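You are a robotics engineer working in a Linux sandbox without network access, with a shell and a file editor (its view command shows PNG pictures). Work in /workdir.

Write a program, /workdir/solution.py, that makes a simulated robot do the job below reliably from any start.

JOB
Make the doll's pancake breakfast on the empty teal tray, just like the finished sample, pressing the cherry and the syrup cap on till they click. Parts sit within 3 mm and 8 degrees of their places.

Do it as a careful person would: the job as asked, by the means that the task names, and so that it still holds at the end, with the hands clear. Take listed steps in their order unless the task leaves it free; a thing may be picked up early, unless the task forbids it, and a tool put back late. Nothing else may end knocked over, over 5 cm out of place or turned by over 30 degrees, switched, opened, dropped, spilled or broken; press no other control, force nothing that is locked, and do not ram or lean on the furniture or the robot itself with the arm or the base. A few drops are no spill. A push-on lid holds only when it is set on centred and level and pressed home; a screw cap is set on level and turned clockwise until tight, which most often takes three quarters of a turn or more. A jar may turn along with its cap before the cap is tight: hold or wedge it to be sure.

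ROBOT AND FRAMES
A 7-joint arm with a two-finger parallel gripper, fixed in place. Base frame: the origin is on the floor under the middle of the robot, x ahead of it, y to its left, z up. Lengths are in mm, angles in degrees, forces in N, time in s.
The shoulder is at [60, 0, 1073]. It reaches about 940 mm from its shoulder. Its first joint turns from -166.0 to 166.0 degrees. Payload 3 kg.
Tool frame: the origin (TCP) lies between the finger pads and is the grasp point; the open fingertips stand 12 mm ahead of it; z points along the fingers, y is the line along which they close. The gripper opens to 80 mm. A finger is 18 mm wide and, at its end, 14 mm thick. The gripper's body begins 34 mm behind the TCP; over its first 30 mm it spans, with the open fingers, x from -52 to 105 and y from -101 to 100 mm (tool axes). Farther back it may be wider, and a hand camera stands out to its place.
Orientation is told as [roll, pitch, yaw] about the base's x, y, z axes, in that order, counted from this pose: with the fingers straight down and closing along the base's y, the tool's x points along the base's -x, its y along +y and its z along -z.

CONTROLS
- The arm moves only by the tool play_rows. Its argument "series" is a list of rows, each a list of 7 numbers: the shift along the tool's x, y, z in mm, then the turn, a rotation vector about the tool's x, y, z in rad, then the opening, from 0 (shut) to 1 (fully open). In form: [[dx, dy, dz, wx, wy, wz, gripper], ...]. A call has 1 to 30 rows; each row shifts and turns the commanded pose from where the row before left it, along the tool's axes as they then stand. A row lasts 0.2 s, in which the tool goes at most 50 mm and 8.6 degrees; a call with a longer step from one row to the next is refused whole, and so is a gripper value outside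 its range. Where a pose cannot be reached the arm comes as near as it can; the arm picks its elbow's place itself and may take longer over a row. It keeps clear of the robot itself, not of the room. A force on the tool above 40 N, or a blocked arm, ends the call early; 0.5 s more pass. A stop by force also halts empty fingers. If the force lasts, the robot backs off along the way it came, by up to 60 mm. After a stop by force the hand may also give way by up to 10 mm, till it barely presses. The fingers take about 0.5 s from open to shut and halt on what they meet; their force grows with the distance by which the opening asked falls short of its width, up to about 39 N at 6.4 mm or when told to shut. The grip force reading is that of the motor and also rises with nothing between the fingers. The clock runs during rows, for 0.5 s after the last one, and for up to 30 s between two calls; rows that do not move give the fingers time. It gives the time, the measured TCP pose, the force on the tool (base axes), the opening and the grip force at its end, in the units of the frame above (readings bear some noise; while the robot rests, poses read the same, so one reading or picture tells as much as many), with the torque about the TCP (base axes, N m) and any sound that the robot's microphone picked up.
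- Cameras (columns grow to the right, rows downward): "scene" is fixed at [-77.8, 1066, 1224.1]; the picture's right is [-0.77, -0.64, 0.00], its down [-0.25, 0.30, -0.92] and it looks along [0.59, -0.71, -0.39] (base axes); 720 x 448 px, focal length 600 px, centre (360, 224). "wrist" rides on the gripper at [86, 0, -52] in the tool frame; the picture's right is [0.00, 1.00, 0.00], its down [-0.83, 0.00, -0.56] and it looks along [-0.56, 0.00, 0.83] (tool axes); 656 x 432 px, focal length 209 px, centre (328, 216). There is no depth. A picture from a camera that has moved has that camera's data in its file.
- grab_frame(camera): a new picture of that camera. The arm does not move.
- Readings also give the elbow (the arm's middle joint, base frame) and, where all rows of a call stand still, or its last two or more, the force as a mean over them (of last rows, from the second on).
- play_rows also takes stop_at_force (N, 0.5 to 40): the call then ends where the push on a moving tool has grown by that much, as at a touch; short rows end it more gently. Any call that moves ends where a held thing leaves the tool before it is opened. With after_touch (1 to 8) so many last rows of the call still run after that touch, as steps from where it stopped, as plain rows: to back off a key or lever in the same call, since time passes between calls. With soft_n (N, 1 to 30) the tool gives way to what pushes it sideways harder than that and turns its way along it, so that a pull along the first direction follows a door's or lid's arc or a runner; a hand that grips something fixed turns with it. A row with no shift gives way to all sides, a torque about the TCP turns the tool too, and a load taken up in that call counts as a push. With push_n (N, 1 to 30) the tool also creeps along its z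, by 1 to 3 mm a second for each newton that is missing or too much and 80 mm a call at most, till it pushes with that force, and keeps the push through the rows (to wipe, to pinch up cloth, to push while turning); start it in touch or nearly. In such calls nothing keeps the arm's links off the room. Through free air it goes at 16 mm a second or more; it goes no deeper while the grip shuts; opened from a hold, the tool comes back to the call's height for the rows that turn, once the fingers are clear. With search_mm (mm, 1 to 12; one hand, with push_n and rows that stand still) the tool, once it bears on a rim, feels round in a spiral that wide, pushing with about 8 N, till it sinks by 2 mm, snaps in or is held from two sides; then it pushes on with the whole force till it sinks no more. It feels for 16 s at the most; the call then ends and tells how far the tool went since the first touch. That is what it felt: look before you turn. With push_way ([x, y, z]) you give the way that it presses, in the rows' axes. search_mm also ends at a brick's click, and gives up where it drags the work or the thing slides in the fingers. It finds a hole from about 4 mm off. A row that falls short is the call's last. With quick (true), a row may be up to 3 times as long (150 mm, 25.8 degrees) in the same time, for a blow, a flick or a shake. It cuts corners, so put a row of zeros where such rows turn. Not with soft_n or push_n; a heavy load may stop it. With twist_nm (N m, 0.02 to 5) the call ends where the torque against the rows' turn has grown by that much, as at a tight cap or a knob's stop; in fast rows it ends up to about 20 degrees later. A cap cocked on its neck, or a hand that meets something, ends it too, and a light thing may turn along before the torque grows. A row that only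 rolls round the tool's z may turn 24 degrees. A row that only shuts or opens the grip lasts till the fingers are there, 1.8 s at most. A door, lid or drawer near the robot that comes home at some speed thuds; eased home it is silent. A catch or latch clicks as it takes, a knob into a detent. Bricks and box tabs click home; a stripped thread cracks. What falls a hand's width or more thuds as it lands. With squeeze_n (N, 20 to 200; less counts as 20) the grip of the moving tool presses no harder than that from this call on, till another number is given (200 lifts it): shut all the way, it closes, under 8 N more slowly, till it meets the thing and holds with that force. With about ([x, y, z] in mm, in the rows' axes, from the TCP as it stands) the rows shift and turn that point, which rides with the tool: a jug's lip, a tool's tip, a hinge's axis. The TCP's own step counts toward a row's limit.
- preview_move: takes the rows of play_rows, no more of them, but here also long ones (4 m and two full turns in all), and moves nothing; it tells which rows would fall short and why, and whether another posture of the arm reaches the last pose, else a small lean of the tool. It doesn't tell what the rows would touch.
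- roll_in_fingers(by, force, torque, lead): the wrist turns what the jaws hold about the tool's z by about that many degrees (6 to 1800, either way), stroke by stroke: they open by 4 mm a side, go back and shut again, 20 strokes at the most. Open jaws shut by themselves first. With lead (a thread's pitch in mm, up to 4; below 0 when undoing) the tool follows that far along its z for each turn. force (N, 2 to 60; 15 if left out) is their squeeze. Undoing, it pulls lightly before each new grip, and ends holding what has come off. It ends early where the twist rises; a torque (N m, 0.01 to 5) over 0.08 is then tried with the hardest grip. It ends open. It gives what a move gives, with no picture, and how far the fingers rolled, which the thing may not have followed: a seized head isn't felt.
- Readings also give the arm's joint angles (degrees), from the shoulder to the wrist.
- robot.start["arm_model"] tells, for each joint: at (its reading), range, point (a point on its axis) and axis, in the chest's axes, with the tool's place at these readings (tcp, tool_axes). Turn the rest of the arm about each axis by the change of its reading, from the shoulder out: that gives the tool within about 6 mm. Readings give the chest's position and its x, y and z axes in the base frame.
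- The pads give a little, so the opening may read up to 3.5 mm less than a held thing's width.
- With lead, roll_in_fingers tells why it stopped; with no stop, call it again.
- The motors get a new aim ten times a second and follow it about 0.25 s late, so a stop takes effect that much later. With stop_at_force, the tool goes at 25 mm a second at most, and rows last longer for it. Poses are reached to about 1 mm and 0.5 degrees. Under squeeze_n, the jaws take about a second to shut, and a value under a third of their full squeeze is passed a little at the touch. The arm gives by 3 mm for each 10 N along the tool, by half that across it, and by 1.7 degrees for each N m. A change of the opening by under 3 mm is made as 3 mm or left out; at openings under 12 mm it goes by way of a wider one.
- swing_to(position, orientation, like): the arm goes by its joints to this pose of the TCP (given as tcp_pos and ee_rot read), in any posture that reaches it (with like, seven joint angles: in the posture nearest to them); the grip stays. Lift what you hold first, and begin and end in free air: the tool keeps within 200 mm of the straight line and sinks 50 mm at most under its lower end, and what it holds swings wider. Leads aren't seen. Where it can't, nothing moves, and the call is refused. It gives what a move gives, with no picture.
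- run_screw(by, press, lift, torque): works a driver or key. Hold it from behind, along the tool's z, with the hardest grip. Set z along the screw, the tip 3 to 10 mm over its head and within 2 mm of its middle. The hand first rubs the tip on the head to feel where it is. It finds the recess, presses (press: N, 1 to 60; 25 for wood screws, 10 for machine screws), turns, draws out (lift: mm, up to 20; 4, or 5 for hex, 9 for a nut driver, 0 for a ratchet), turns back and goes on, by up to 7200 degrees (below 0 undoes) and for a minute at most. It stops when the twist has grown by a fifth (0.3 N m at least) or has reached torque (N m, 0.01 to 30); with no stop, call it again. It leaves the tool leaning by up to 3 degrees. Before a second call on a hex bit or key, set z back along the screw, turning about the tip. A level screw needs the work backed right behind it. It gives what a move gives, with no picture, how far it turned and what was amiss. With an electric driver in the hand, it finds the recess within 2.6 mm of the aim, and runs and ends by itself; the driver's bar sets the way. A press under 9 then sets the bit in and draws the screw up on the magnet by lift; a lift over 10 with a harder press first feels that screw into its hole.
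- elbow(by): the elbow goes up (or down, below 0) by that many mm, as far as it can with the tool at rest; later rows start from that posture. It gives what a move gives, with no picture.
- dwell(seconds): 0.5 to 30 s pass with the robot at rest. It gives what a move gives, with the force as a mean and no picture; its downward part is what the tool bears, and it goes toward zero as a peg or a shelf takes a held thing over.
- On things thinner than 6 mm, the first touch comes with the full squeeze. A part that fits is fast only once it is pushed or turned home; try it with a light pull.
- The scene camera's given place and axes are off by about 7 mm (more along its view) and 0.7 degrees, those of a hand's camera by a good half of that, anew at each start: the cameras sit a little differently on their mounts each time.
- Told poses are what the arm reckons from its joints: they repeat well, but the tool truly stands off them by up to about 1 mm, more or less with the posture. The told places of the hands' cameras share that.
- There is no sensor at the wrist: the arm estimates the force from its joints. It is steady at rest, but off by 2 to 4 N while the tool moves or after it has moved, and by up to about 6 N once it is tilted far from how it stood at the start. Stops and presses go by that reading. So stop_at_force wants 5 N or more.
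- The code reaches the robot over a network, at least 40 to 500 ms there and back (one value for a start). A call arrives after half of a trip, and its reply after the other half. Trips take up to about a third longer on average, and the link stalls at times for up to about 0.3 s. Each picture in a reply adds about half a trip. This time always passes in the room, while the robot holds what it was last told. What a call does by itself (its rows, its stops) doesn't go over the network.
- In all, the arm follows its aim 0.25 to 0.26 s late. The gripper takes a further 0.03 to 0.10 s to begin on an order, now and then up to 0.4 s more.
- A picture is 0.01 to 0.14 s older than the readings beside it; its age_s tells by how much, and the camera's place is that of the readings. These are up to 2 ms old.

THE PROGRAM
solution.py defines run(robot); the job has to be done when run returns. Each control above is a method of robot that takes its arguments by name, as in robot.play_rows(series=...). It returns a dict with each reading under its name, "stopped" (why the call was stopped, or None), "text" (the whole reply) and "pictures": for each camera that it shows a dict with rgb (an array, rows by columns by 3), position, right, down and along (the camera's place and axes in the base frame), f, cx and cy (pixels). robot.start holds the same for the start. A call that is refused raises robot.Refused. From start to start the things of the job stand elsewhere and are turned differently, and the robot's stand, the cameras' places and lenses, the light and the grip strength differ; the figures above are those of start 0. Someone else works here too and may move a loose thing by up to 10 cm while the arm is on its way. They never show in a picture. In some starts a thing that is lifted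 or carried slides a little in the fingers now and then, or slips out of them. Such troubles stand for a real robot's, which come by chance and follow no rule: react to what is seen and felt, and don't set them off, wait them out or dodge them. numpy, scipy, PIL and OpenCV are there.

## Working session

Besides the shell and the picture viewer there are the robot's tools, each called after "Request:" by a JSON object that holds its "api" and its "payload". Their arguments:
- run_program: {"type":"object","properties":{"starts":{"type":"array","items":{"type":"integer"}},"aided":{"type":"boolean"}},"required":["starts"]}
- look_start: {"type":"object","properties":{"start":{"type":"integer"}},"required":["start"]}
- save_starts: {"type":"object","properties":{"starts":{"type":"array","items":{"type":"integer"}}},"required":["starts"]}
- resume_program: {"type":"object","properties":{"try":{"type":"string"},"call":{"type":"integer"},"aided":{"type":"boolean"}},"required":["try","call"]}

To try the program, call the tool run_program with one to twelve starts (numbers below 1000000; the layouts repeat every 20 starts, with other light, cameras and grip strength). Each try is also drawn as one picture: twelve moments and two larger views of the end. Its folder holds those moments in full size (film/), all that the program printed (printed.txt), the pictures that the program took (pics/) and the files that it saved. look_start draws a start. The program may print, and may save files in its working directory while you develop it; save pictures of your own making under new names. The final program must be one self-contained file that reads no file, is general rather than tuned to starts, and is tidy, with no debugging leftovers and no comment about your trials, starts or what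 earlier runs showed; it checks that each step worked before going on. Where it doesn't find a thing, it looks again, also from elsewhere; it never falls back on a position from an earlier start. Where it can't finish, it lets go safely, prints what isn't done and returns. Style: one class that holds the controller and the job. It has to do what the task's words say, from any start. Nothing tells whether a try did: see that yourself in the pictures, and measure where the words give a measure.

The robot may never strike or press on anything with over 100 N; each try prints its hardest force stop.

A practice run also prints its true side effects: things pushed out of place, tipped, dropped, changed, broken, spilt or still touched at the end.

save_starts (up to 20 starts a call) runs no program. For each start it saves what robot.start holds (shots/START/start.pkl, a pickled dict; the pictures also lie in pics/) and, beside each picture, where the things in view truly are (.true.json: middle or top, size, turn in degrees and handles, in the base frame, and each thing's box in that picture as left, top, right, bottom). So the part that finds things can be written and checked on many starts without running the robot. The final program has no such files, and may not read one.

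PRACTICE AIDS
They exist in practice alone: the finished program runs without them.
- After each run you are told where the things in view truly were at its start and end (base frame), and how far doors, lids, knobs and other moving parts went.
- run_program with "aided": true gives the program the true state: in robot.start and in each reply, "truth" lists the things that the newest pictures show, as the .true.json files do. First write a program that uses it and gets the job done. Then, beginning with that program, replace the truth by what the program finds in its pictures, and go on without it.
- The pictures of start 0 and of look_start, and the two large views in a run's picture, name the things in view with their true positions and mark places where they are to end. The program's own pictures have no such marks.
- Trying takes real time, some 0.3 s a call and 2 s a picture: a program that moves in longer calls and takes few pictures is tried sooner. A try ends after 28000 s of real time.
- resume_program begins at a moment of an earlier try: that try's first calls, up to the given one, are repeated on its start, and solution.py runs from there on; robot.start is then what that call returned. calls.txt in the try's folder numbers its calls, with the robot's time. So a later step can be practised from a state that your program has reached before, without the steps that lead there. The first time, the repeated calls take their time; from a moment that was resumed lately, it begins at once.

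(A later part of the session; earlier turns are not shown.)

```bash
cd /workdir/w; cat src/a_head.py src/b_kinds.py src/c_steps.py src/m_arm.py
```

```text
"""Makes the doll's pancake breakfast on the empty teal tray.

Lengths are in mm and angles in degrees. A tray pose is (x, y, table height, yaw); in
the tray's own axes u runs along it, away from the plate, and v to the left of u.
"""
from collections import namedtuple
from types import SimpleNamespace

import cv2
import numpy as np
from scipy.ndimage import gaussian_filter1d
from scipy.optimize import least_squares
from scipy.spatial.transform import Rotation

UP = np.array([0.0, 0.0, 1.0])
CAMERA = np.array([86.0, 0.0, -52.0])  # the wrist camera's place in tool axes


def turn(yaw=0.0, pitch=0.0, roll=0.0):
    return Rotation.from_euler("xyz", [roll, pitch, yaw], degrees=True).as_matrix()


def tool_axes(yaw, pitch=0.0, roll=0.0):
    return turn(yaw, pitch, roll) @ np.diag([-1.0, 1.0, -1.0])


def wrapped(angle):
    return (angle + 180) % 360 - 180


def on_tray(tray, points):
    return np.asarray(points, float) @ turn(tray[3]).T + tray[:3]


def in_tray(tray, points):
    return (np.asarray(points, float) - tray[:3]) @ turn(tray[3])


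def circle(u, v, radius, z, count):
    """Points of a level circle and their outward normals."""
    angle = np.linspace(0, 2 * np.pi, count, endpoint=False)
    normals = np.c_[np.cos(angle), np.sin(angle), np.zeros(count)]
    return np.array([u, v, z]) + radius * normals, normals


def rectangle(u0, u1, v0, v1, z, spacing):
    """Points of a level rectangle and their outward normals."""
    us, vs = np.arange(u0 + spacing, u1 - 2, spacing), np.arange(v0 + spacing, v1 - 2, spacing)
    rows = [(u, v, z, 0, way, 0) for u in us for v, way in ((v0, -1), (v1, 1))]
    rows += [(u, v, z, way, 0, 0) for v in vs for u, way in ((u0, -1), (u1, 1))]
    return np.array(rows, float)[:, :3], np.array(rows, float)[:, 3:]


def softened(errors, scale):
    """Residuals whose squares grow only slowly beyond scale, so outliers weigh little."""
    return np.sign(errors) * np.sqrt(np.log1p((errors / scale) ** 2))


# The tray's marks as they show in red minus green: lines (order 2) and edges (order 1).
Mark = namedtuple("Mark", "points normals order sign blur")
TRAY_SIZE = np.array([220.0, 130.0])
RIM_TOP, TRAY_FLOOR, SPINDLE_TOP = 15.0, 9.0, 79.0
SPINDLE, BARE_SPOT = (-55.0, 0.0), (85.0, -3.0)
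TRAY_MARKS = (
    Mark(*circle(*SPINDLE, 40.0, 13.1, 72), 2, -1, 1.0),
    Mark(*circle(16.0, 40.0, 13.45, 13.1, 24), 2, -1, 1.5),
    Mark(*circle(83.6, 39.85, 13.15, 13.1, 24), 2, -1, 1.5),
    Mark(*circle(50.0, 2.0, 13.45, 13.1, 24), 2, -1, 1.5),
    Mark(*rectangle(-2.4, 98.4, -56.3, -29.7, 10.9, 4.0), 1, -1, 0.75),
    Mark(*rectangle(-110.2, 110.2, -65.3, 65.3, RIM_TOP, 7.0), 1, 1, 0.75),
)

# A kind of part. profile: the (height, radius) pairs of the outline that shows in channel,
# a mix of red, green and blue. tint: the ranges of log(green / red) and log(green / blue).
# tip: how far above its foot the fingertips grip it. body: the coloured piece of a part
# whose outline is that of its label.
Kind = namedtuple("Kind", "name radius height profile channel tint tip soft body", defaults=(None,))
YELLOW, WHITE = ((-0.4, 0.2), (0.35, 1.6)), ((-0.3, 0.25), (-0.15, 0.25))
LARGE = Kind("large pancake", 26, 8, ((8, 23.2),), (-1, 1.4, 0), YELLOW, 1.5, True)
MEDIUM = Kind("medium pancake", 22, 8, ((8, 19.2),), (-1, 1.4, 0), YELLOW, 1.5, True)
SMALL = Kind("small pancake", 18, 8, ((8, 15.2),), (-1, 1.4, 0), YELLOW, 1.5, True)
CREAM = Kind("cream", 13.5, 10, ((7, 13.3),), (-0.15, 0.5, 0), WHITE, 1.5, True)
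CHERRY = Kind("cherry", 9, 16, ((0, 4.5), (3, 7.3), (7, 8.4), (11, 7.7), (14, 5.4), (16, 1)),
              (0.5, -1, 0), ((-2.6, -1.15), (-0.7, -0.08)), 1.5, False)
STRAWBERRY = Kind("strawberry", 9, 20.5,
                  ((2.4, 6.2), (4.5, 8.3), (7, 8.7), (11, 7.8), (15, 6.2), (18.5, 4), (20.5, 1)),
                  (0.5, -1, 0), ((-2.6, -1.1), (-0.05, 0.55)), 1.5, False)
CUP = Kind("egg cup", 12, 20, ((0.5, 10.8), (20, 12.3)), (0, -1, 1), ((0.05, 0.6), (-0.8, -0.2)), 8, False)
EGG = Kind("egg", 8, 22, ((0, 3), (3.5, 6.8), (6, 7.5), (9, 7.9), (13, 7.6), (17.5, 6.1), (20.3, 4), (22, 0.5)),
           (-0.15, 0.5, 0), WHITE, 8, False)
TUMBLER = Kind("tumbler", 12, 33, ((29.3, 12.5), (34, 12.6)), (-0.3, 1, 0), ((-0.9, -0.15), (0.4, 2.4)), 12, False)
GLASS = Kind("syrup bottle", 11, 43, ((24, 11), (28, 10.8), (31, 9.7), (34, 7.5)),
             (0, 1.3, -1.3), ((-1.6, -0.4), (0.3, 1.6)), 9, False)
BOTTLE = GLASS._replace(profile=((9.3, 11.1), (24, 11.1)), channel=(0, 0.2, 0.3), body=GLASS)
CAP = Kind("syrup cap", 7, 13, ((0, 6.6), (11.7, 6.9), (12.7, 5.9)),
           (0, 0.5, -0.5), ((-0.45, 0.15), (0.7, 3.2)), 3, False)
KINDS = (LARGE, MEDIUM, SMALL, CREAM, CHERRY, STRAWBERRY, CUP, EGG, TUMBLER, BOTTLE, CAP)

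# The kinds that can topple. lean: how far over one then lies. waist: how far from its foot
# it is then gripped. shape: its whole outline, with the colour that shows at its waist.
Fallen = namedtuple("Fallen", "lean waist shape")
FALLEN = {
    EGG: Fallen(95, 9, EGG),
    CUP: Fallen(86, 10, CUP),
    CAP: Fallen(90, 7, CAP),
    TUMBLER: Fallen(88, 16, TUMBLER._replace(profile=((0, 11.1), (34, 12.6)))),
    STRAWBERRY: Fallen(109, 8, STRAWBERRY._replace(profile=(
        (0, 7.2), (2.5, 8.7), (6, 9.4), (8, 9.3), (12, 8), (15.5, 6.7), (18.5, 4.3), (20.6, 1.8)))),
    BOTTLE: Fallen(90, 17, BOTTLE._replace(body=None, tint=((-0.45, 0.05), (0.1, 0.6)), profile=(
        (0, 11.2), (10, 11.6), (24.5, 11.4), (29, 9.9), (41.5, 3.5)))),
}

# A part's seat (u, v, height of its foot), the height at which it first meets that seat,
# and whether it has to click. Parts on the same spot go on in this order.
Step = namedtuple("Step", "kind seat entry click", defaults=(False,))
STEPS = (
    Step(BOTTLE, (16, 40, TRAY_FLOOR), 13.5),
    Step(TUMBLER, (83.8, 40, TRAY_FLOOR), 13.5),
    *(Step(STRAWBERRY, (u, -43, 11), 19) for u in (12, 48, 84)),
    Step(CUP, (50, 2, TRAY_FLOOR), 13.5),
    Step(EGG, (50, 2, 20), 29),
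    *(Step(kind, (*SPINDLE, 13 + 8 * k), SPINDLE_TOP)
      for k, kind in enumerate((LARGE, LARGE, MEDIUM, MEDIUM, SMALL, SMALL, CREAM))),
    Step(CHERRY, (*SPINDLE, 71), SPINDLE_TOP, True),
    Step(CAP, (16, 40, 44), 52, True),
)
LABEL_BEARING = -90.0        # where the print on the sample's bottle faces, in tray axes

TRAVEL = 120.0               # height of the TCP over the table at which the hand clears everything
TWISTS = range(-95, 186, 5)  # the yaws that the wrist allows, counted from the arm's heading
PITCHES = (-34.0, 53.0)      # between these pitches the fingertips still reach the table
REACH = (215.0, 690.0)       # the distances from the shoulder that the wrist reaches with ease
TOUCH = 6.0                  # N, ends a careful approach
SQUEEZE = 22.0               # N, holds a part; foam springs back from it

# Spots (u, v) from which to look over the table, round after round.
SEARCHES = (
    [(u, -135) for u in (-270, -100, 80, 250, 410)] + [(u, 25) for u in (410, 250, 80, -100, -270)],
    [(u, -190) for u in (-380, -190, 0, 170, 340, 500)] + [(u, 110) for u in (500, 340, 170, 0, -190, -380)],
)
# Shifts along the tool's x and y that are tried when a part does not go onto its seat.
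NUDGES = 1.4 * np.array([(0, 0), (1, 0), (-1, 0), (0, 1), (0, -1), (2, 0), (-2, 0)])


class Trouble(Exception):
    """A step that did not work out."""
    """The arm's controller, its eyes and the job."""

    def __init__(self, robot):
        self.robot = robot
        self.shoulder = np.add(robot.start["arm_model"]["point"][1], robot.start["chest position"])
        self.clicked = False
        self.read(robot.start)
        self.aim, self.aim_axes, self.opening = self.tcp, self.tool, 80.0
        self.bearing = self.attitude()
        self.mount = np.zeros(6)            # the wrist camera's shift (mm) and turn (0.01 rad)
        self.gain = np.ones(3, np.float32)  # its white balance
        self.tray, self.samples, self.clutter = None, [], np.zeros((0, 3))
        self.loose, self.placed, self.cleared = [], [], []
        self.mishaps = {kind: [] for kind in KINDS}  # where things went wrong with each kind
        self.held, self.tried, self.misses = None, [], 0

    # ------------------------------------------------------------------ the arm

    def read(self, reply):
        self.tcp, self.tool = np.array(reply["tcp_pos"], float), tool_axes(*reply["ee_rot"][::-1])
        self.width, self.joints = reply["gripper_width"], reply["joint angles"]
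        heard = " ".join(line for line in reply["text"].splitlines() if line.startswith("heard"))
        self.clicked |= "snap" in heard or "click" in heard

    def heading(self, position):
        return np.degrees(np.arctan2(*(position - self.shoulder)[1::-1]))

    def attitude(self):
        """The yaw and pitch that the tool is aimed at."""
        return Rotation.from_matrix(self.aim_axes @ tool_axes(0)).as_euler("xyz", degrees=True)[:0:-1]

    def twist(self, position, yaw):
        return (yaw - self.heading(position) + 135) % 360 - 135

    def either_way(self, position, yaw):
        """Of a yaw and its opposite, the one nearer the middle of the wrist's range."""
        return min(yaw, yaw + 180, key=lambda yaw: abs(self.twist(position, yaw) - 45))

    def stretch(self, position, axes):
        """The distance from the shoulder to the wrist when the tool has this pose."""
        flange = position - 210 * axes[:, 2] - self.shoulder
        outward = flange - (flange @ axes[:, 2]) * axes[:, 2]
        return np.linalg.norm(flange - 88 * outward / np.linalg.norm(outward))

    def strain(self, position, axes):
        """How far a pose lies beyond what the arm reaches with ease; the wrist bends outward only so far."""
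        stretch, lean = self.stretch(position, axes), axes[:, 2] @ turn(self.heading(position))[:, 0]
        distance = np.linalg.norm((position - self.shoulder)[:2])
        return max(0, stretch - REACH[1], REACH[0] - stretch, 290 + 300 * lean - distance)

    def within_reach(self, position, axes, limits=REACH):
        """The nearest place at the same height and heading that the arm reaches with ease."""
        outward = turn(self.heading(position))[:, 0]
        for _ in range(10):
            stretch = self.stretch(position, axes)
            position = position + outward * (np.clip(stretch, *limits) - stretch)
        return position

    def path(self, position, yaw, pitch, step):
        """Poses along the straight way to a pose, with the wrist kept inside its range."""
        start_yaw, start_pitch = self.attitude()
        start = np.r_[self.aim, self.twist(self.aim, start_yaw), start_pitch]
        change = np.r_[position, self.twist(position, yaw), pitch] - start
        swing = np.abs(change[3:]).sum() + 1.6 * abs(self.heading(position) - self.heading(self.aim))
        count = int(max(np.linalg.norm(change[:3]) / step, swing / 7)) + 1
        stops = start + np.arange(1, count + 1)[:, None] / count * change
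        poses = [(stop[:3], tool_axes(stop[3] + self.heading(stop[:3]), stop[4])) for stop in stops]
        limits = sorted([*REACH, self.stretch(self.aim, self.aim_axes), self.stretch(*poses[-1])])[::3]
        return [(self.within_reach(place, axes, limits), axes) for place, axes in poses]

    def play(self, poses, **options):
        """Plays rows through these poses; returns why they were stopped, or None."""
        rows, (place, axes) = [], (self.aim, self.aim_axes)
        for next_place, next_axes in poses:
            spin = Rotation.from_matrix(axes.T @ next_axes).as_rotvec()
            rows.append([*((next_place - place) @ axes).tolist(), *spin.tolist(), self.opening / 80])
            place, axes = next_place, next_axes
        reply = self.robot.play_rows(series=rows, squeeze_n=SQUEEZE, **options)
        self.read(reply)
        short = "out of reach" in reply["text"]
        stopped = reply["stopped"] or ("out of reach" if short and np.linalg.norm(self.tcp - place) > 5 else None)
        # The joints stick a little, so the reading only nudges the reckoned aim.
        trust = 1.0 if stopped or short else 0.25
        self.aim = place + trust * (self.tcp - place)
        self.aim_axes = axes @ Rotation.from_rotvec(
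            trust * Rotation.from_matrix(axes.T @ self.tool).as_rotvec()).as_matrix()
        return stopped

    def move(self, position, attitude=None, step=33.0, touch=None):
        """Moves in a straight line; with touch (N), returns whether a touch ended the move."""
        self.bearing = self.bearing if attitude is None else attitude
        options = {} if touch is None else {"stop_at_force": touch}
        for _ in range(12):
            poses = self.path(position, *self.bearing, step)
            stopped = self.play((poses + poses[-1:])[:30], **options)
            if self.held and not self.holding():
                kind, self.held = self.held.kind, None
                raise Trouble(f"the {kind.name} slipped out")
            if stopped and "force" in stopped and touch:
                return True
            if stopped and "left the tool" not in stopped:
                raise Trouble(f"the arm was held up ({stopped})")
            if not touch and np.linalg.norm(self.tcp - self.aim) > 4:
                raise Trouble("the arm met something")
            if not stopped and len(poses) <= 30:
                return False
        raise Trouble("the arm did not arrive")

    def rise(self, height=TRAVEL, step=30.0):
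        if self.aim[2] < self.tray[2] + height - 1:
            self.move(np.r_[self.aim[:2], self.tray[2] + height], step=step)

    def straighten(self):
        """The elbow wanders off sideways as the arm works; this brings it back up."""
        if abs(self.joints[2]) > 25:
            self.read(self.robot.elbow(by=200))
        if abs(self.joints[2]) > 55:
            self.rise(TRAVEL + 70)
            yaw, pitch = self.bearing
            self.read(self.robot.swing_to(
                position=self.aim.tolist(), orientation=[0, float(pitch), float(wrapped(yaw))],
                like=[float(self.heading(self.aim)), 15, 0, 120, 0, 70, float(-self.twist(self.aim, yaw))]))

    def set_fingers(self, opening):
        self.opening = float(np.clip(opening, 0, 80))
        if self.play([(self.aim, self.aim_axes)] * 3):
            self.play([(self.aim, self.aim_axes)] * 3)

    def holding(self):
        return self.width > 0.8 * self.held.kind.radius

    def look(self):
        view = self.make_view(self.robot.grab_frame(camera="wrist")["pictures"]["wrist"], self.width)
        view.rgb *= self.gain
        return view

    def look_from(self, place, attitudes):
        """Takes a picture with the camera at or near a place, in the first attitude that reaches."""
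        choices = []
        for attitude in attitudes:
            axes = tool_axes(*attitude)
            wanted = place - axes @ CAMERA
            position = self.within_reach(wanted, axes)
            choices.append((np.linalg.norm(position - wanted) // 20, len(choices), position, attitude))
        self.move(*min(choices)[2:])
        return self.look()

    def look_down(self, spot, height):
        heading = self.heading(spot)
        return self.look_from(spot + height * UP, [(heading, 20), (heading + 180, 20)])
```

```bash
cd /workdir/w; cat src/j_job.py
```

```text
    # ------------------------------------------------------------------ the table

    def survey(self, spots):
        """Looks over the table: notes the sample, the loose parts and tall clutter."""
        self.rise()
        self.opening = 80.0
        views = [self.look_down(on_tray(self.tray, (u, v, 0)), 230) for u, v in spots]
        if not self.samples:
            trays = [fit for view in views for fit in self.seek_tray(view, self.tray[2])
                     if np.linalg.norm(fit[1][:2] - self.tray[:2]) > TRAY_SIZE[1]]
            self.samples = [max(trays, key=lambda fit: fit[2])[1]] if trays else []
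        self.note(views)
        self.clutter = self.carve(views)

    def things(self):
        """The kind and foot of every part whose place is known."""
        return ([(part.kind, part.foot) for part in self.loose]
                + [(step.kind, on_tray(self.tray, step.seat)) for step in self.placed]
                + [(step.kind, on_tray(sample, step.seat)) for sample in self.samples for step in STEPS])

    def carve(self, views):
        """Points high enough to meet the hand's body that look wooden from every side."""
        points = on_tray(self.tray, np.mgrid[-500:560:6, -300:260:6, 38:90:10].reshape(3, -1).T)
        seen, wooden = np.zeros(len(points)), np.zeros(len(points))
        for view in views:
            free, pixels = view.free.copy(), self.project(view, points).reshape(-1, 6, 2)
            for kind, foot in self.things():
                ends = np.vstack([circle(0, 0, kind.radius + 3, z, 12)[0] for z in (0, kind.height + 2)])
                cv2.fillConvexPoly(free, cv2.convexHull(np.int32(self.project(view, foot + ends))), 0)
            red, green, blue = self.sample(view.rgb, pixels, cv2.INTER_LINEAR).reshape(-1, 3).T
            shown = self.sample(free, pixels, cv2.INTER_NEAREST).ravel() > 0
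            seen += shown
            wooden += shown & (green > 1.3 * blue + 2) & (red > 1.1 * green)
        return points[(seen >= 2) & (wooden > 0.8 * seen)]

    def on_a_tray(self, foot):
        return any((np.abs(in_tray(tray, foot)[:2]) < TRAY_SIZE / 2 + 4).all() for tray in [self.tray, *self.samples])

    def note(self, views, centre=None):
        """Brings the list of loose parts up to date with what the views show."""
        for part in self.loose:
            if sum(self.shows(view, part.kind, part.foot) for view in views) >= 2:
                part.foot, score = self.rate(views, part.kind, part.foot)
                part.score = max(score, part.score) if score > 0.3 else 0
        found = [part for part in self.detect(views, self.tray[2], centre) if not self.on_a_tray(part.foot)]
        self.loose = self.distinct(self.loose + found)

    def known(self, kind):
        """The surest loose part of a kind, or None; the table is searched again if none is known."""
        for spots in (None, *SEARCHES):
            if spots:
                self.survey(spots)
            parts = [part for part in self.loose if part.kind is kind]
            if parts:
                return max(parts, key=lambda part: part.score)
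        return None

    def forget(self, part):
        self.loose = [other for other in self.loose if other is not part]

    # ------------------------------------------------------------------ taking a part

    def approach(self, step, part):
        """Brings the open hand over a part and measures it afresh; returns it and where to grip."""
        kind = step.kind
        spin = self.label_error(part.views, part.foot)[0] if kind is BOTTLE else None
        plan = self.plan_grasp(part, on_tray(self.tray, step.seat), spin)
        axes, spot, earlier = tool_axes(*plan.attitude), part.foot, part.views
        self.rise()
        self.straighten()
        self.opening = 2 * kind.radius + 10
        above = np.r_[spot[:2], self.tray[2] + TRAVEL]
        aside = 60 * axes[:, 1] * np.sign(axes[:, 1] @ (self.tcp - spot) + 0.1)
        views = [self.look_from(above + aside + (axes @ CAMERA) * UP, [plan.attitude])]
        self.move(above)
        self.move(spot + 68 * UP)
        views.append(self.look())
        self.note(views, spot)
        parts = [part for part in self.loose if part.kind is kind and np.linalg.norm(part.foot - spot) < 10]
        if not parts:
            raise Trouble(f"the {kind.name} is not where it was seen")
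        part = parts[0]
        part.foot, _ = self.rate(views, kind, part.foot)
        self.trace("near", foot=part.foot, kind=kind, scores=[self.rate([view], kind, part.foot)[1] for view in views])
        if self.rate([view for view in views if self.shows(view, kind, part.foot)][-1:], kind, part.foot)[1] < 0.3:
            self.forget(part)
            raise Trouble(f"the {kind.name} does not show clearly")
        if self.clearance(self.obstacles(part), part.foot + plan.offset, axes,
                          self.hand_boxes(self.opening)) < min(plan.room - 1, 3):
            raise Trouble(f"something stands too near the {kind.name}")
        part.views = views + earlier
        self.tried.append(plan.attitude[0])
        return part, part.foot + plan.offset

    def grip(self, kind, foot, position):
        """Brings the open fingers down to a position and shuts them on the part with this foot."""
        self.move(position + (kind.height - kind.tip + 6) * UP)
        if self.lower(position + 5 * UP, 3) > 2:
            raise Trouble(f"the fingers met something beside the {kind.name}")
        self.lower(position, 1)
        self.set_fingers(0)
        self.held = SimpleNamespace(kind=kind, foot=(foot - self.tcp) @ self.tool * [1, 0, 1],
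                                    pitch=self.bearing[1], yaw=None)
        if not self.holding():
            self.held = None
            raise Trouble(f"the fingers missed the {kind.name}")

    def pick(self, step, part):
        part, position = self.approach(step, part)
        self.grip(step.kind, part.foot, position)
        self.forget(part)
        if not self.on_a_tray(part.foot):
            self.cleared.append(part.foot.copy())
        if step.kind is BOTTLE:
            self.held.yaw = self.bearing[0] + self.label_error([self.look()] + part.views, part.foot)[0]

    # ------------------------------------------------------------------ placing it

    def lower(self, goal, step=1.5):
        """Goes down to a goal or till something firm is met; returns the height that is left."""
        for _ in range(5):
            before = self.tcp[2]
            if not self.move(goal, step=step, touch=TOUCH) or self.tcp[2] > before - 1.2 or self.tcp[2] < goal[2] + 3:
                break
        return self.tcp[2] - goal[2]

    def carry(self, foot, attitude):
        """Carries the held part over to a place, no higher than its way demands."""
        kind, points = self.held.kind, self.obstacles()
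        goal = foot - tool_axes(*attitude) @ self.held.foot
        around = np.array([[-kind.radius, kind.radius]] * 2 + [[-kind.height, 0]]) + self.held.foot[:, None]
        boxes = np.concatenate([self.hand_boxes(self.width), [around]])
        way = self.path(goal, *attitude, 12)
        tallest = max((part.kind.height for part in self.loose), default=0)
        lowest = max(goal[2], goal[2] - foot[2] + self.tray[2] + tallest + 10, self.aim[2])
        for height in np.arange(lowest, max(lowest, self.tray[2] + TRAVEL) + 20, 8):
            if all(self.clearance(self.near(points, place), np.r_[place[:2], height], axes, boxes) > 9
                   for place, axes in way):
                break
        self.move(np.r_[self.aim[:2], height], step=15)
        self.move(np.r_[goal[:2], height], attitude, step=30)
        if height > goal[2] + 1:
            self.move(goal, step=15)

    def release(self):
        kind, self.held = self.held.kind, None
        self.set_fingers(2 * kind.radius + 8)
        self.move(self.aim + 20 * UP, step=8)

    def put_down(self):
        """Sets the held part down on the table, on the roomiest spot that a part was taken from."""
        kind, points = self.held.kind, self.obstacles()
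        spot = max(self.cleared, key=lambda spot: min(110, np.linalg.norm((points - spot)[:, :2], axis=1).min())
                   - 0.3 * max(0, abs(np.linalg.norm((spot - self.shoulder)[:2]) - 550) - 90)
                   - 0.02 * np.linalg.norm(spot - self.tcp))
        attitude = self.plan_release(spot, yaw=self.held.yaw).attitude
        self.carry(spot + 22 * UP, attitude)
        self.lower(spot - tool_axes(*attitude) @ self.held.foot - 2.5 * UP)
        self.release()
        self.loose.append(SimpleNamespace(kind=kind, foot=spot.copy(), score=0.5, views=[]))

    def hover(self, step):
        """Carries the held part over its seat; returns how to let go of it and the tray's pose from there."""
        depth = step.entry - step.seat[2]
        for _ in range(3):
            seat = on_tray(self.tray, step.seat)
            plan = self.plan_release(seat, (0,) if step.click else np.arange(0, depth - 3, 1.0), self.held.yaw)
            if plan.room < -1:
                raise Trouble(f"the hand has no room at the seat of the {step.kind.name}")
            self.carry(seat + (depth + 14) * UP, plan.attitude)
            tray, marks = self.fit_tray(self.look(), self.tray)
            self.trace("hover", step=step, plan=plan, tray=tray, marks=marks, slide=0)
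            if marks > 40 and np.linalg.norm(tray[:2] - self.tray[:2]) < (4 if marks > 100 else 2.5):
                return plan, self.tray + np.clip((marks - 80) / 60, 0, 1) * (tray - self.tray) * [1, 1, 0, 1]
            self.follow_tray()
        raise Trouble("the tray does not show where it stood")

    def place(self, step):
        kind, depth = step.kind, step.entry - step.seat[2]
        plan, tray = self.hover(step)
        axes = tool_axes(*plan.attitude)
        ringed = step.seat[2] == TRAY_FLOOR  # a part that bears on a ring's wall cants in the fingers
        for nudge in [NUDGES[max(0, self.misses - 1)] / 2] if ringed else NUDGES:
            goal = on_tray(tray, step.seat) + turn(plan.attitude[0])[:, :2] @ nudge - axes @ self.held.foot
            self.clicked = False
            self.move(goal + (depth + 8) * UP, step=3)
            self.lower(goal + (plan.lift if kind.soft and plan.lift else -1.5) * UP)
            left = self.tcp[2] - goal[2]
            self.trace("down", left=left, clicked=self.clicked)
            if self.clicked or left < max(depth - 3, plan.lift + 1.5):
                break
            self.move(self.aim + 4 * UP, step=3)
        else:
            self.misses += 1
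            raise Trouble(f"the {kind.name} does not go onto its seat")
        for force in (12, 18):
            if step.click and not self.clicked:
                self.move(np.r_[self.aim[:2], goal[2] - 8], step=1, touch=force)
                self.trace("press", left=self.tcp[2] - goal[2], clicked=self.clicked)
                self.move(np.r_[self.aim[:2], self.tcp[2]])
        self.release()
        if step.click and not self.clicked:
            self.press(on_tray(tray, step.seat) + kind.height * UP)
        self.rise(step.seat[2] + 75)

    def press(self, top):
        """Presses on a part's top with the shut fingertips till it clicks."""
        self.move(top + 24 * UP, (self.bearing[0], 0), step=10)
        self.set_fingers(0)
        self.lower(top + 13 * UP)
        for force in (12, 20, 28):
            if not self.clicked:
                self.move(top + 2 * UP, step=1, touch=force)
                self.trace("top press", left=self.tcp[2] - top[2] - 12, clicked=self.clicked)
        self.move(top + 24 * UP, step=5)
        self.opening = 40.0

    def seated(self, step):
        """The foot of the part on a step's seat; None if it does not show there from any side."""
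        seat = on_tray(self.tray, step.seat)
        for twist in (None, -45, 135):
            if twist is not None:
                self.rise()
                self.move(np.r_[seat[:2], self.tray[2] + TRAVEL + step.seat[2] / 2], (self.heading(seat) + twist, 0))
            view = self.look()
            tray, marks = self.fit_tray(view, self.tray)
            foot, score = self.rate([view], step.kind._replace(channel=None), on_tray(tray, step.seat))
            off = in_tray(tray, foot) - step.seat
            if marks > 100 and np.linalg.norm(tray[:2] - self.tray[:2]) > 1.5:
                self.tray = np.r_[tray[:2], self.tray[2], tray[3]]
            self.trace("check", off=off, score=score, marks=marks, clicked=self.clicked)
            if score > 0.3 and np.linalg.norm(off) < 3:
                return foot
        return None

    def check(self, step):
        """Makes sure that the part just let go sits on its seat, has clicked and faces the right way."""
        if step.kind is EGG:
            waist = on_tray(self.tray, step.seat) + FALLEN[EGG].waist * UP
            posture = self.posture(self.look_round(waist + 66 * UP), EGG, waist, (0, 22, 38))
            if posture.lean and posture.score > 0.6:
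                posture.waist[2] = waist[2]
                self.take_tilted(EGG, posture, [0], 12.3)
                raise Trouble("the egg leans in its cup")
        foot = self.seated(step)
        if foot is None:
            raise Trouble(f"the {step.kind.name} does not show on its seat")
        if step.click and not self.clicked:
            self.press(foot + step.kind.height * UP)
            if not self.clicked:
                raise Trouble(f"the {step.kind.name} did not click")
        if step.kind is BOTTLE:
            views = []
            for side in (0, 180, 90, -90):
                self.move(self.aim, (self.tray[3] + LABEL_BEARING + 180 + side, 0))
                views.append(self.look())
                foot, _ = self.rate(views, BOTTLE, foot)
                error, shown = self.label_error(views, foot)
                self.trace("label", error=error, shown=shown)
                if shown > 0.6:
                    break
            if abs(error) > 5:
                self.loose.append(SimpleNamespace(kind=BOTTLE, foot=foot, score=1.0, views=views))
                raise Trouble("the bottle's label faces the wrong way")
```

```bash
cd /workdir/w; cat src/r_fall.py src/k_run.py src/z_run.py; cat dev.py
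```

```text
    # ------------------------------------------------------------------ parts that lean or lie

    def look_round(self, position):
        """Turns the hand round at a position and takes a picture from each of four sides."""
        views = []
        for twist in sorted((-90, 0, 90, 180), reverse=bool(self.twist(position, self.bearing[0]) > 45)):
            attitude = (self.heading(position) + twist, 0)
            self.move(self.within_reach(position, tool_axes(*attitude)), attitude)
            views.append(self.look())
        return views

    def posture(self, views, kind, waist, leans):
        """Tries a part at these leans towards every bearing; returns the fit that matches best."""
        shape, height, fits = FALLEN[kind].shape._replace(channel=None), FALLEN[kind].waist, []
        for lean in leans:
            for bearing in range(0, 360, 400 // lean) if lean else [0]:
                axes = turn(bearing, lean)
                foot, share = self.fit_part(views, shape, waist - height * axes[:, 2], axes, (8, 8, 1), (9, 5, 2))
                fits.append(SimpleNamespace(score=share + 0.05 * (lean == 0), lean=lean, bearing=bearing,
                                            foot=foot, waist=foot + height * axes[:, 2]))
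        best = max(fits, key=lambda fit: fit.score)
        self.trace("posture", kind=kind, best=best, first=fits[0].score, other=max([0] + [fit.score for fit in fits if fit.lean and (not best.lean or abs(wrapped(fit.bearing - best.bearing)) > 60)]))
        return best

    def astray(self, kind, foot):
        """Whether a place is clear of all parts that are known."""
        return all(np.linalg.norm((foot - other)[:2]) > 0.8 * (kind.radius + other_kind.radius)
                   for other_kind, other in self.things())

    def find_fallen(self, views, kind, spot):
        """The posture of a part that lies on its side near a spot, or None."""
        ball, feet, fits = FALLEN[kind].shape._replace(profile=((kind.radius, kind.radius),)), [], []
        for view in views:
            for level in (0, TRAY_FLOOR + 1):
                feet += [foot for foot in self.blobs(view, ball, self.tray[2] + level)
                         if self.on_a_tray(foot) == bool(level) and np.linalg.norm((foot - spot)[:2]) < 130
                         and self.astray(kind, foot) and self.off_tint(view, ball, foot) < 0.3]
        while feet:
            mates = np.linalg.norm(np.array(feet) - np.array(feet)[:, None], axis=2) < 10
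            group = np.array(feet)[mates[mates.sum(axis=1).argmax()]]
            feet = [foot for foot in feet if np.linalg.norm(foot - group.mean(axis=0)) > 12]
            if len(group) > 1:
                fits.append(self.posture(views, kind, group.mean(axis=0) + kind.radius * UP, [FALLEN[kind].lean]))
        for fit in sorted((fit for fit in fits if fit.score > 0.4), key=lambda fit: -fit.score)[:3]:
            self.rise()
            self.straighten()
            self.move(np.r_[fit.waist[:2], self.aim[2]])
            height = 105 if np.linalg.norm(in_tray(self.tray, fit.waist)[:2] - SPINDLE) < 150 else 80
            fit = self.posture(self.look_round(fit.waist + height * UP), kind, fit.waist, [0, fit.lean])
            if fit.lean and fit.score > 0.5:
                return fit
        return None

    def take_tilted(self, kind, posture, pitches, depth):
        """Grips a part that leans or lies, with its waist so far ahead of the TCP.

        Returns whether putting it down will stand it up. If the hand has no room to
        pitch that far, the part is taken as it lies, to be laid down turned.
        """
        self.opening = 2 * kind.radius + 10
        points, boxes, plans = self.near(self.obstacles(), posture.waist), self.hand_boxes(self.opening), []
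        for yaw, way in ((posture.bearing + 180, 1), (posture.bearing, -1)):
            for pitch in pitches if TWISTS[0] <= self.twist(posture.waist, yaw) <= TWISTS[-1] else ():
                axes, upright = tool_axes(yaw, pitch), pitch + way * posture.lean
                position, reached = posture.waist - depth * axes[:, 2], np.clip(upright, *PITCHES)
                room, short = self.clearance(points, position, axes, boxes), abs(upright - reached)
                cost = (0.5 * short if short < 26 else 30) + 0.1 * abs(pitch) + 8 * max(0, 4 - room)
                plans.append(SimpleNamespace(cost=cost + 2 * self.strain(position, axes), room=room, stands=short < 26,
                                             attitude=(yaw, pitch), position=position, reached=reached))
        plan = min(plans, key=lambda plan: plan.cost)
        self.trace("tilted", plan=plan)
        if plan.room < -2:
            raise Trouble(f"there is no room to take the {kind.name}")
        self.rise()
        self.move(np.r_[plan.position[:2], self.aim[2]], plan.attitude)
        self.grip(kind, posture.foot if plan.stands else posture.waist - kind.radius * UP, plan.position)
        if plan.stands:
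            self.held.pitch = plan.reached
        else:
            self.held.yaw = plan.attitude[0] + 90
        return plan.stands

    def rescue(self, kind, spot):
        """Seeks a part round the spot where it was lost, on the tray too, and stands it up if it has toppled."""
        self.rise()
        self.straighten()
        views = self.look_round(np.r_[spot[:2], self.tray[2] + TRAVEL])
        found = [part for level in TRAY_FLOOR + np.array([0, 2, 4])
                 for part in self.detect(views, self.tray[2] + level, spot, [kind])
                 if part.score > 0.6 and self.on_a_tray(part.foot) and self.astray(kind, part.foot)]
        self.loose += self.distinct(found)
        posture = self.find_fallen(views, kind, spot) if kind in FALLEN and not found else None
        if posture:
            stands = self.take_tilted(kind, posture, (PITCHES[0], -25, 0, 44, PITCHES[1]), 9)
            self.put_down()
            if not stands:
                self.mishaps[kind].append(self.loose.pop().foot)

    # ------------------------------------------------------------------ the job

    def trace(self, *a, **k):
        pass

    def recover(self, trouble):
        """Tells what went wrong, and leaves the hand empty and clear."""
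        print(trouble)
        self.trace("trouble", text=str(trouble))
        for last in (False, False, True):
            try:
                self.bearing = self.attitude()
                if self.held:
                    self.put_down()
                return self.rise()
            except (Trouble, self.robot.Refused):
                if last:
                    raise

    def due(self, step):
        """Whether a step is still to do and all that lies under its part is there."""
        return step not in self.placed and all(
            other in self.placed for other in STEPS[:STEPS.index(step)] if other.seat[:2] == step.seat[:2])

    def build(self, step):
        """Brings a part onto its seat; after a mishap it begins anew."""
        self.tried, self.misses = [], 0
        for _ in range(7):
            try:
                part = self.known(step.kind)
                if part is None:
                    return print(f"no {step.kind.name} was found")
                self.pick(step, part)
                self.place(step)
                self.check(step)
                return self.placed.append(step)
            except (Trouble, self.robot.Refused) as trouble:
                self.mishaps[step.kind].append(self.tcp)
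                self.recover(trouble)

    def retrieve(self, step):
        """Goes back to where things went wrong with a missing part, till one of its kind stands again."""
        spots = self.mishaps[step.kind]
        for _ in range(4):
            if spots and not any(part.kind is step.kind for part in self.loose):
                try:
                    self.rescue(step.kind, spots.pop())
                except (Trouble, self.robot.Refused) as trouble:
                    spots.append(self.tcp)
                    self.recover(trouble)

    def finish(self):
        """Lets go of what is still held, takes the hand away and tells what is not done."""
        try:
            if self.held:
                self.lower(np.r_[self.aim[:2], self.tray[2] + 14])
                self.release()
            if self.tray is not None:
                self.rise(200)
        except (Trouble, self.robot.Refused) as trouble:
            print(trouble)
        missing = [step.kind.name for step in STEPS if step not in self.placed]
        print("Not done: " + ", ".join(missing) if missing else "The breakfast is made.")

    def run(self):
        try:
            self.find_tray()
            self.feel_height()
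            self.survey(SEARCHES[0])
            for task in (self.build, self.retrieve, self.build, self.retrieve, self.build):
                for step in filter(self.due, STEPS):
                    task(step)
        except (Trouble, self.robot.Refused) as trouble:
            print(trouble)
        self.finish()


def run(robot):
    Breakfast(robot).run()


import pickle, time
NAMES={'large foam pancake':LARGE,'medium foam pancake':MEDIUM,'small foam pancake':SMALL,'foam cream swirl':CREAM,'toy strawberry':STRAWBERRY,'doll egg cup':CUP,'toy egg':EGG,'toy juice tumbler':TUMBLER,'toy syrup bottle':BOTTLE,'toy cherry':CHERRY}
class Spy:
    def __init__(s,r): s.r=r; s.start=r.start; s.Refused=r.Refused; s.truth=r.start.get('truth',[]); s.n=0; s.pics=0; s.calls=open('moves.txt','w'); s.owner=None; s.clock=0
    def __getattr__(s,k):
        def f(**kw):
            o=getattr(s.r,k)(**kw); s.n+=1; s.truth=o.get('truth',s.truth); s.pics+=k=='grab_frame'; s.clock=o.get('clock',s.clock)
            if k!='grab_frame':
                print(s.n,len(kw.get('series',[])),kw.get('stop_at_force'),o['clock'],o['tcp_pos'],o['ee_rot'],o['ft_force'],o['gripper_width'],o['finger_force'],'q',o['joint angles'][2],k if k!='play_rows' else '',o['stopped'],[l for l in o['text'].split('\n') if l.startswith('out of')] or '',[l for l in o['text'].split('\n') if l.startswith('heard')],s.owner.inhand_truth(o) if s.owner else '',file=s.calls,flush=True)
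            return o
        return f
def fmt(x):
    if isinstance(x,np.ndarray): return str(np.round(x,1).tolist()).replace(' ','')
    if isinstance(x,(float,np.floating)): return f'{x:.2f}'
    if isinstance(x,Step): return x.kind.name
    if isinstance(x,Kind): return x.name
    if isinstance(x,(tuple,list)): return '('+','.join(map(fmt,x))+')'
    if isinstance(x,SimpleNamespace): return '{'+' '.join(f'{k}={fmt(v)}' for k,v in vars(x).items())+'}'
    return str(x)
class Dev(Breakfast):
    def __init__(s,robot):
        s.out=open('trace.txt','w'); s.views=[]; super().__init__(Spy(robot)); s.robot.owner=s
    def trace(s,tag,**k):
        if 'tray' in k: k['tray']=k['tray']-s.tray
        print(f'[{s.robot.n} p{s.robot.pics} t{s.robot.clock:.0f}]',tag,' '.join(f'{a}={fmt(b)}' for a,b in k.items()),file=s.out,flush=True)
    def inhand_truth(s,o):
        if not s.held: return ''
        p=np.array(o['tcp_pos']); R=tool_axes(*o['ee_rot'][::-1])
        T=[t for t in s.robot.truth if NAMES.get(t['name']) is s.held.kind]
        if not T: return ''
        t=min(T,key=lambda t:np.linalg.norm(t['centre']-p))
        return f"| {s.held.kind.name} {fmt((t['centre']-p)@R)} tilt {t['tilt']} yaw {t['yaw']}"
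    def label_error(s,views,foot):
        e=super().label_error(views,foot); T=[t for t in s.robot.truth if 'bottle' in t['name']]
        s.trace('labelfit',n=len(views),e=e,true=T and wrapped(s.tray[3]-T[0]['yaw'])); return e
    def look(s):
        v=super().look(); s.views.append(dict(n=s.robot.n,told=v.told,tcp=s.tcp,tool=s.tool,width=s.width,held=s.held and dict(vars(s.held),kind=s.held.kind.name),truth=s.robot.truth)); return v
    def find_tray(s):
        super().find_tray(); s.trace('tray',pose=s.tray,mount=s.mount,gain=s.gain)
    def survey(s,*a,**k):
        t=time.process_time(); super().survey(*a,**k)
        s.trace('survey',cpu=time.process_time()-t,n=len(s.loose),samples=[np.r_[in_tray(s.tray,x[:3])[:2],x[3]-s.tray[3]] for x in s.samples],clutter=len(s.clutter),loose=[(p.kind.name[:8],round(float(p.score),2),in_tray(s.tray,p.foot)[:2].round().astype(int)) for p in s.loose])
    def plan_grasp(s,part,*a,**k):
        p=super().plan_grasp(part,*a,**k); s.trace('grasp',kind=part.kind,at=part.foot,score=part.score,room=p.room,att=p.attitude); return p
    def pick(s,*a,**k):
        super().pick(*a,**k); s.trace('picked',yaw=s.held.yaw,foot=s.held.foot,w=s.width)
    def judge(s):
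        s.look_down(on_tray(s.tray,(0,-60,0)),260); T=s.robot.truth
        tr=[t for t in T if 'tray' in t['name']]
        if not tr: return
        tray=np.r_[tr[0]['centre'][:2],760,tr[0]['yaw']]; bad=[]; worst=0
        for st in STEPS:
            c=[t for t in T if NAMES.get(t['name']) is st.kind]
            if st.kind is CAP: continue
            if not c: bad.append(st.kind.name+' unseen'); continue
            want=np.add(st.seat,[0,0,st.kind.height/2]); t=min(c,key=lambda t:np.linalg.norm(in_tray(tray,t['centre'])-want)); off=in_tray(tray,t['centre'])-want
            s.trace('judge',kind=st.kind,off=off,tilt=t['tilt'],yaw=wrapped(t['yaw']-tray[3]))
            worst=max(worst,np.linalg.norm(off))
            if np.linalg.norm(off)>2.6 or t['tilt']>5 or (st.kind is BOTTLE and abs(wrapped(t['yaw']-tray[3]))>7): bad.append(f"{st.kind.name[:8]} {np.linalg.norm(off):.0f} t{t['tilt']}"+(f" yaw {wrapped(t['yaw']-tray[3])}" if st.kind is BOTTLE else ''))
        print('JUDGE',bad,f'{worst:.1f} t={s.robot.clock:.0f} pics={s.robot.pics}')
    def run(s):
        try:
            super().run()
            if s.robot.truth: s.judge()
        finally:
            pickle.dump(dict(views=s.views,mount=s.mount,gain=s.gain,tray=s.tray,samples=s.samples,clutter=s.clutter,truth0=s.robot.start.get('truth')),open('log.pkl','wb'))
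def run(robot):
    Dev(robot).run()
```

```bash
cd /workdir/w; cat src/v_tray.py src/v_fit.py
```

```text
    # ------------------------------------------------------------------ pictures

    def make_view(self, picture, opening=None):
        """A picture with its camera; opening is that of the fingers, for the wrist camera."""
        left, _, right = np.linalg.svd(np.array([picture[k] for k in ("right", "down", "along")]).T)
        view = SimpleNamespace(
            rgb=picture["rgb"].astype(np.float32), f=picture["f"],
            centre=np.array([picture["cx"], picture["cy"]]) - 0.5,
            told=(np.array(picture["position"], float), left @ right),
            mounted=opening is not None, free=np.ones(picture["rgb"].shape[:2], np.uint8))
        view.free[:2] = view.free[-2:] = view.free[:, :2] = view.free[:, -2:] = 0
        if view.mounted:
            for box in self.hand_boxes(opening)[:5]:
                corners = np.array(np.meshgrid(*box)).reshape(3, -1).T @ self.tool.T + self.tcp
                hull = cv2.convexHull(np.int32(self.project(view, corners)))
                cv2.fillConvexPoly(view.free, hull, 0)
        return view

    def camera(self, view, mount=None):
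        """Place and axes of a view's camera, corrected for how it sits on its mount."""
        place, axes = view.told
        if not view.mounted:
            return place, axes
        mount = self.mount if mount is None else mount
        return place + axes @ mount[:3], axes @ Rotation.from_rotvec(mount[3:] / 100).as_matrix()

    def project(self, view, points, mount=None):
        place, axes = self.camera(view, mount)
        local = (points - place) @ axes
        return view.centre + view.f * local[..., :2] / np.maximum(local[..., 2:], 10.0)

    def unproject(self, view, pixels, z):
        """Where the rays through these pixels meet the level z."""
        place, axes = self.camera(view)
        pixels = np.reshape(pixels, (-1, 2))
        rays = np.c_[(pixels - view.centre) / view.f, np.ones(len(pixels))] @ axes.T
        return place + rays * (z - place[2]) / np.minimum(rays[:, 2:], -0.05)

    @staticmethod
    def sample(image, pixels, how=cv2.INTER_CUBIC):
        return cv2.remap(image, np.float32(pixels), None, how, borderMode=cv2.BORDER_REPLICATE)

    def visible(self, view, pixels):
        return self.sample(view.free, pixels[None], cv2.INTER_NEAREST)[0] > 0

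    def edges(self, view, channel, pixels, normals, reach, order=1, sign=-1, blur=1.0):
        """Seeks the strongest edge or line along each normal: its offset and strength."""
        steps = np.arange(-reach - 4, reach + 4.01, 0.25)
        grid = pixels[:, None] + steps[:, None] * normals[:, None]
        along = (normals[:, ::-1] * [1, -1])[:, None]
        profile = sum(self.sample(view.rgb, grid + k * along) for k in (-1, 0, 1)) / 3
        slopes = gaussian_filter1d(profile, 4 * blur, axis=1, order=order) * (4 * blur) ** order
        answer = np.linalg.norm(slopes, axis=2) if channel is None else sign * slopes @ channel
        peak = answer[:, 16:-16].argmax(axis=1) + 16
        before, top, after = (answer[np.arange(len(peak)), peak + k] for k in (-1, 0, 1))
        is_peak = (top > before) & (top >= after)
        shift = 0.5 * (before - after) / np.minimum(before - 2 * top + after, -1e-6)
        return steps[peak] + 0.25 * shift * is_peak, top * is_peak

    # ------------------------------------------------------------------ the trays

    def tray_guesses(self, view, table=None):
        """The teal trays in a view, the emptiest first: how full each is and its rough pose."""
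        red, green, blue = cv2.GaussianBlur(view.rgb, (0, 0), 1.0).transpose(2, 0, 1)
        teal = (green > 1.1 * red + 6) & (blue > red + 4) & (blue < 1.25 * green)
        warm = (red > 1.7 * blue + 10) & (red > 1.05 * green)
        outlines, _ = cv2.findContours(
            cv2.morphologyEx(np.uint8(teal), cv2.MORPH_CLOSE, np.ones((5, 5))),
            cv2.RETR_EXTERNAL, cv2.CHAIN_APPROX_SIMPLE)
        place, guesses = self.camera(view)[0], []
        for hull in map(cv2.convexHull, outlines):
            if cv2.contourArea(hull) < 1000:
                continue
            flat = self.unproject(view, hull, place[2] - 100)
            centre, size, yaw = cv2.minAreaRect(np.float32(flat[:, :2]))
            scale = np.sqrt(TRAY_SIZE.prod() / np.prod(size))
            centre = place + scale * (np.r_[centre, place[2] - 100] - place)
            tray = np.r_[centre - RIM_TOP * UP, yaw + 90 * (size[0] < size[1])]
            if not (1.25 < max(size) / min(size) < 2.3 and 80 < 100 * scale < 700):
                continue
            if table is not None and abs(tray[2] - table) > 0.12 * (place[2] - table):
                continue
            inside = cv2.fillConvexPoly(np.zeros_like(view.free), hull, 1) > 0
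            spots = [self.project(view, on_tray(tray, circle(u, 0, 20, 13, 24)[0])) for u in (-55, 55)]
            near, far = (self.sample(np.float32(teal), spot[None]).mean() for spot in spots)
            tray[3] += 180 * (near > far)
            guesses.append((warm[inside].mean(), tray))
        return sorted(guesses, key=lambda guess: guess[0])

    def tray_edges(self, view, tray, mount, reach):
        """The tray's marks found in a view: their points, pixels and normals."""
        place, found = self.camera(view)[0], []
        for mark in TRAY_MARKS:
            points, outward = on_tray(tray, mark.points), mark.normals @ turn(tray[3]).T
            pixels = self.project(view, points, mount)
            along = self.project(view, points + 0.1 * np.cross(UP, outward), mount) - pixels
            normals = along[:, ::-1] * [-1, 1] / (np.linalg.norm(along, axis=1)[:, None] + 1e-9)
            offsets, strengths = self.edges(view, (1, -1, 0), pixels, normals, reach, *mark[2:])
            good = (strengths > 1.5) & self.visible(view, pixels)
            if mark.order == 1:
                good &= ((place - points) * outward).sum(axis=1) < 0
            found.append(np.c_[mark.points, pixels + offsets[:, None] * normals, normals][good])
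        return np.split(np.vstack(found), [3, 5], axis=1)

    def tray_errors(self, view, tray, mount, found):
        points, pixels, normals = found
        return ((self.project(view, on_tray(tray, points), mount) - pixels) * normals).sum(axis=1)

    def fit_tray(self, view, tray, reaches=(5, 3, 2), z_spread=1.0):
        """Fits the tray's pose to one view; also tells how many of its marks then match."""
        guess, spread = np.array(tray), np.array([20, 20, z_spread, 5])
        for reach in reaches:
            found = self.tray_edges(view, tray, self.mount, reach)
            tray = tray + least_squares(lambda change: np.r_[
                softened(self.tray_errors(view, tray + change, self.mount, found), reach / 5),
                (tray + change - guess) / spread], np.zeros(4), max_nfev=15).x
        found = self.tray_edges(view, tray, self.mount, 4)
        return tray, int((np.abs(self.tray_errors(view, tray, self.mount, found)) < 0.7).sum())

    def fit_mount(self, views, tray):
        """Fits the camera's seat on its mount and the tray's pose to several views."""
        spread = np.r_[[30, 30, 30, 10], [5] * 3, [1.5] * 3, np.tile([0.15] * 3 + [0.05] * 3, len(views))]
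        values = np.zeros(len(spread))

        def mounts(values):
            return values[4:10] + values[10:].reshape(-1, 6)

        for reach in (12, 9, 6, 4, 3, 2):
            found = [self.tray_edges(view, tray + values[:4], mount, reach)
                     for view, mount in zip(views, mounts(values))]
            values = least_squares(lambda trial: np.concatenate([trial / spread] + [
                softened(self.tray_errors(view, tray + trial[:4], mount, edges), reach / 6)
                for view, mount, edges in zip(views, mounts(trial), found)]), values, max_nfev=12).x
        return values[4:10], tray + values[:4]

    def seek_tray(self, view, table=None):
        """Fits each tray that a view shows: (how full it is, its pose, the marks that match)."""
        found = []
        for fullness, guess in self.tray_guesses(view, table):
            guess[2] = guess[2] if table is None else table
            fits = [self.fit_tray(view, np.r_[on_tray(guess, (u, 0, 0)), guess[3]], (12, 8, 5, 3, 2),
                                  20 if table is None else 1) for u in (0, -18, 18)]
            found.append((fullness, *max(fits, key=lambda fit: fit[1])))
        return found

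    def tray_places(self):
        """Places worth a look for the tray: what the first pictures show, then all round."""
        pictures = self.robot.start["pictures"]
        guesses = (self.tray_guesses(self.make_view(pictures["scene"]))
                   + self.tray_guesses(self.make_view(pictures["wrist"], self.width)))
        return ([tray[:3] for _, tray in sorted(guesses, key=lambda guess: guess[0])]
                + [self.shoulder + 520 * turn(heading)[:, 0] for heading in (40, 0, -40, 80, -80)])

    def find_tray(self):
        """Finds the empty tray. Two views must agree on it, since one tells its height only by its size."""
        height, seen = self.tcp[2] + 75, []
        for place in self.tray_places():
            for aside in ((-140, 0), (-90, 130), (-90, -130)):
                spot = np.r_[(place + turn(self.heading(place))[:, :2] @ aside)[:2], height]
                trays = [tray for fullness, tray, marks in self.seek_tray(self.look_from(spot, [(self.heading(spot), 5)]))
                         if fullness < 0.05 and marks > 90]
                for tray in trays:
                    agreed = any(np.linalg.norm(on_tray(tray, (*SPINDLE, 0)) - on_tray(other, (*SPINDLE, 0))) < 20
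                                 for other in seen)
                    if agreed and self.calibrate(tray):
                        return
                seen += trays
        raise Trouble("the empty teal tray was not found")

    def follow_tray(self):
        """Finds the tray again after it has been moved."""
        self.rise(TRAVEL + 30)
        for aside in ((0, -70), (0, 30), (-90, -40), (90, -40)):
            fits = [(marks, tray) for _, tray, marks in
                    self.seek_tray(self.look_down(on_tray(self.tray, (*aside, 0)), 250), self.tray[2])
                    if marks > 60 and all(np.linalg.norm(tray[:2] - sample[:2]) > 100 for sample in self.samples)]
            if fits:
                tray = max(fits, key=lambda fit: fit[0])[1]
                self.tray = np.r_[tray[:2], self.tray[2], tray[3]]
                return
        raise Trouble("the tray is lost from sight")

    def calibrate(self, tray):
        """Measures on the tray how the wrist camera sits and how it sees white."""
        views = []
        for twist, pitch in ((0, 25), (-80, 0), (0, 0), (90, 0), (180, 0), (180, 25)):
            attitude = (self.heading(tray[:3]) + twist, pitch)
            self.move(self.within_reach(tray[:3] + (TRAVEL + 5) * UP, tool_axes(*attitude)), attitude)
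            views.append(self.look())
        self.mount, tray = self.fit_mount(views, tray)
        if np.median([self.fit_tray(view, tray)[1] for view in views]) < 150:
            self.mount = np.zeros(6)
            return False
        plate = on_tray(tray, circle(*SPINDLE, 30, 13, 40)[0])
        whites = [self.sample(view.rgb, self.project(view, plate)[None])[0] for view in views]
        self.tray, self.gain = tray, np.float32(200 / np.median(np.vstack(whites), axis=0))
        return True

    def feel_height(self):
        """Touches the tray's floor with the shut fingertips and corrects the height that the camera told."""
        spot = on_tray(self.tray, (*BARE_SPOT, TRAY_FLOOR + 12.45))
        self.opening = 0.0
        self.move(np.r_[spot[:2], self.tray[2] + TRAVEL], (self.either_way(spot, self.tray[3]), 0))
        self.move(spot + 10 * UP)
        touched = self.move(spot - 4 * UP, step=0.7, touch=5)
        error = self.tcp[2] - spot[2]
        self.trace("felt", error=error, touched=touched)
        self.rise()
        if touched and abs(error) < 3:
            self.mount[:3] += error * np.array([0, 0.56, -0.83])
            self.tray[2] += error

    # ------------------------------------------------------------------ the parts

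    def outline(self, view, kind, foot, axes=np.eye(3), count=48):
        """A part's outline in a view: its points (from the foot), pixels and outward normals."""
        points = np.vstack([circle(0, 0, r, z, 40)[0] for z, r in kind.profile]) @ axes.T
        pixels = self.project(view, foot + points)
        hull = cv2.convexHull(np.float32(pixels), returnPoints=False)[:, 0]
        hull = np.r_[hull, hull[0]]
        run = np.r_[0, np.cumsum(np.linalg.norm(np.diff(pixels[hull], axis=0), axis=1))]
        stations = np.linspace(0, run[-1], count, endpoint=False)
        points = np.column_stack([np.interp(stations, run, column) for column in points[hull].T])
        if kind.body:  # only the near half of a label shows
            away = np.cross(axes[:, 2], np.cross(foot - self.camera(view)[0], axes[:, 2]))
            points -= 2 * np.maximum(0, points @ away)[:, None] * away / (away @ away)
        pixels = self.project(view, foot + points)
        along = np.roll(pixels, -1, axis=0) - np.roll(pixels, 1, axis=0)
        return points, pixels, along[:, ::-1] * [1, -1] / (np.linalg.norm(along, axis=1)[:, None] + 1e-9)

    def part_edges(self, view, kind, foot, axes, reach):
        """The outline's points found in a view, their pixels and normals, and how many could show."""
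        points, pixels, normals = self.outline(view, kind, foot, axes)
        offsets, strengths = self.edges(view, kind.channel, pixels, normals, reach)
        shown = self.visible(view, pixels)
        good = shown & (strengths > max(1.0, 0.15 * np.percentile(strengths, 80)))
        return points[good], (pixels + offsets[:, None] * normals)[good], normals[good], shown.sum()

    def fit_part(self, views, kind, foot, axes=np.eye(3), spread=(20, 20, 0.5), reaches=(5, 3, 2)):
        """Fits a part's foot to its outlines; also tells what share of them then matches."""
        guess = np.array(foot, float)

        def errors(trial):
            return np.concatenate([((self.project(view, trial + points) - pixels) * normals).sum(axis=1)
                                   for view, (points, pixels, normals, _) in zip(views, found)])

        for reach in reaches:
            found = [self.part_edges(view, kind, foot, axes, reach) for view in views]
            foot = foot + least_squares(lambda change: np.r_[
                softened(errors(foot + change), reach / 4), (foot + change - guess) / spread],
                np.zeros(3), max_nfev=10).x
        found = [self.part_edges(view, kind, foot, axes, 3) for view in views]
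        return foot, (np.abs(errors(foot)) < 0.9).sum() / max(30, sum(edges[3] for edges in found))
```

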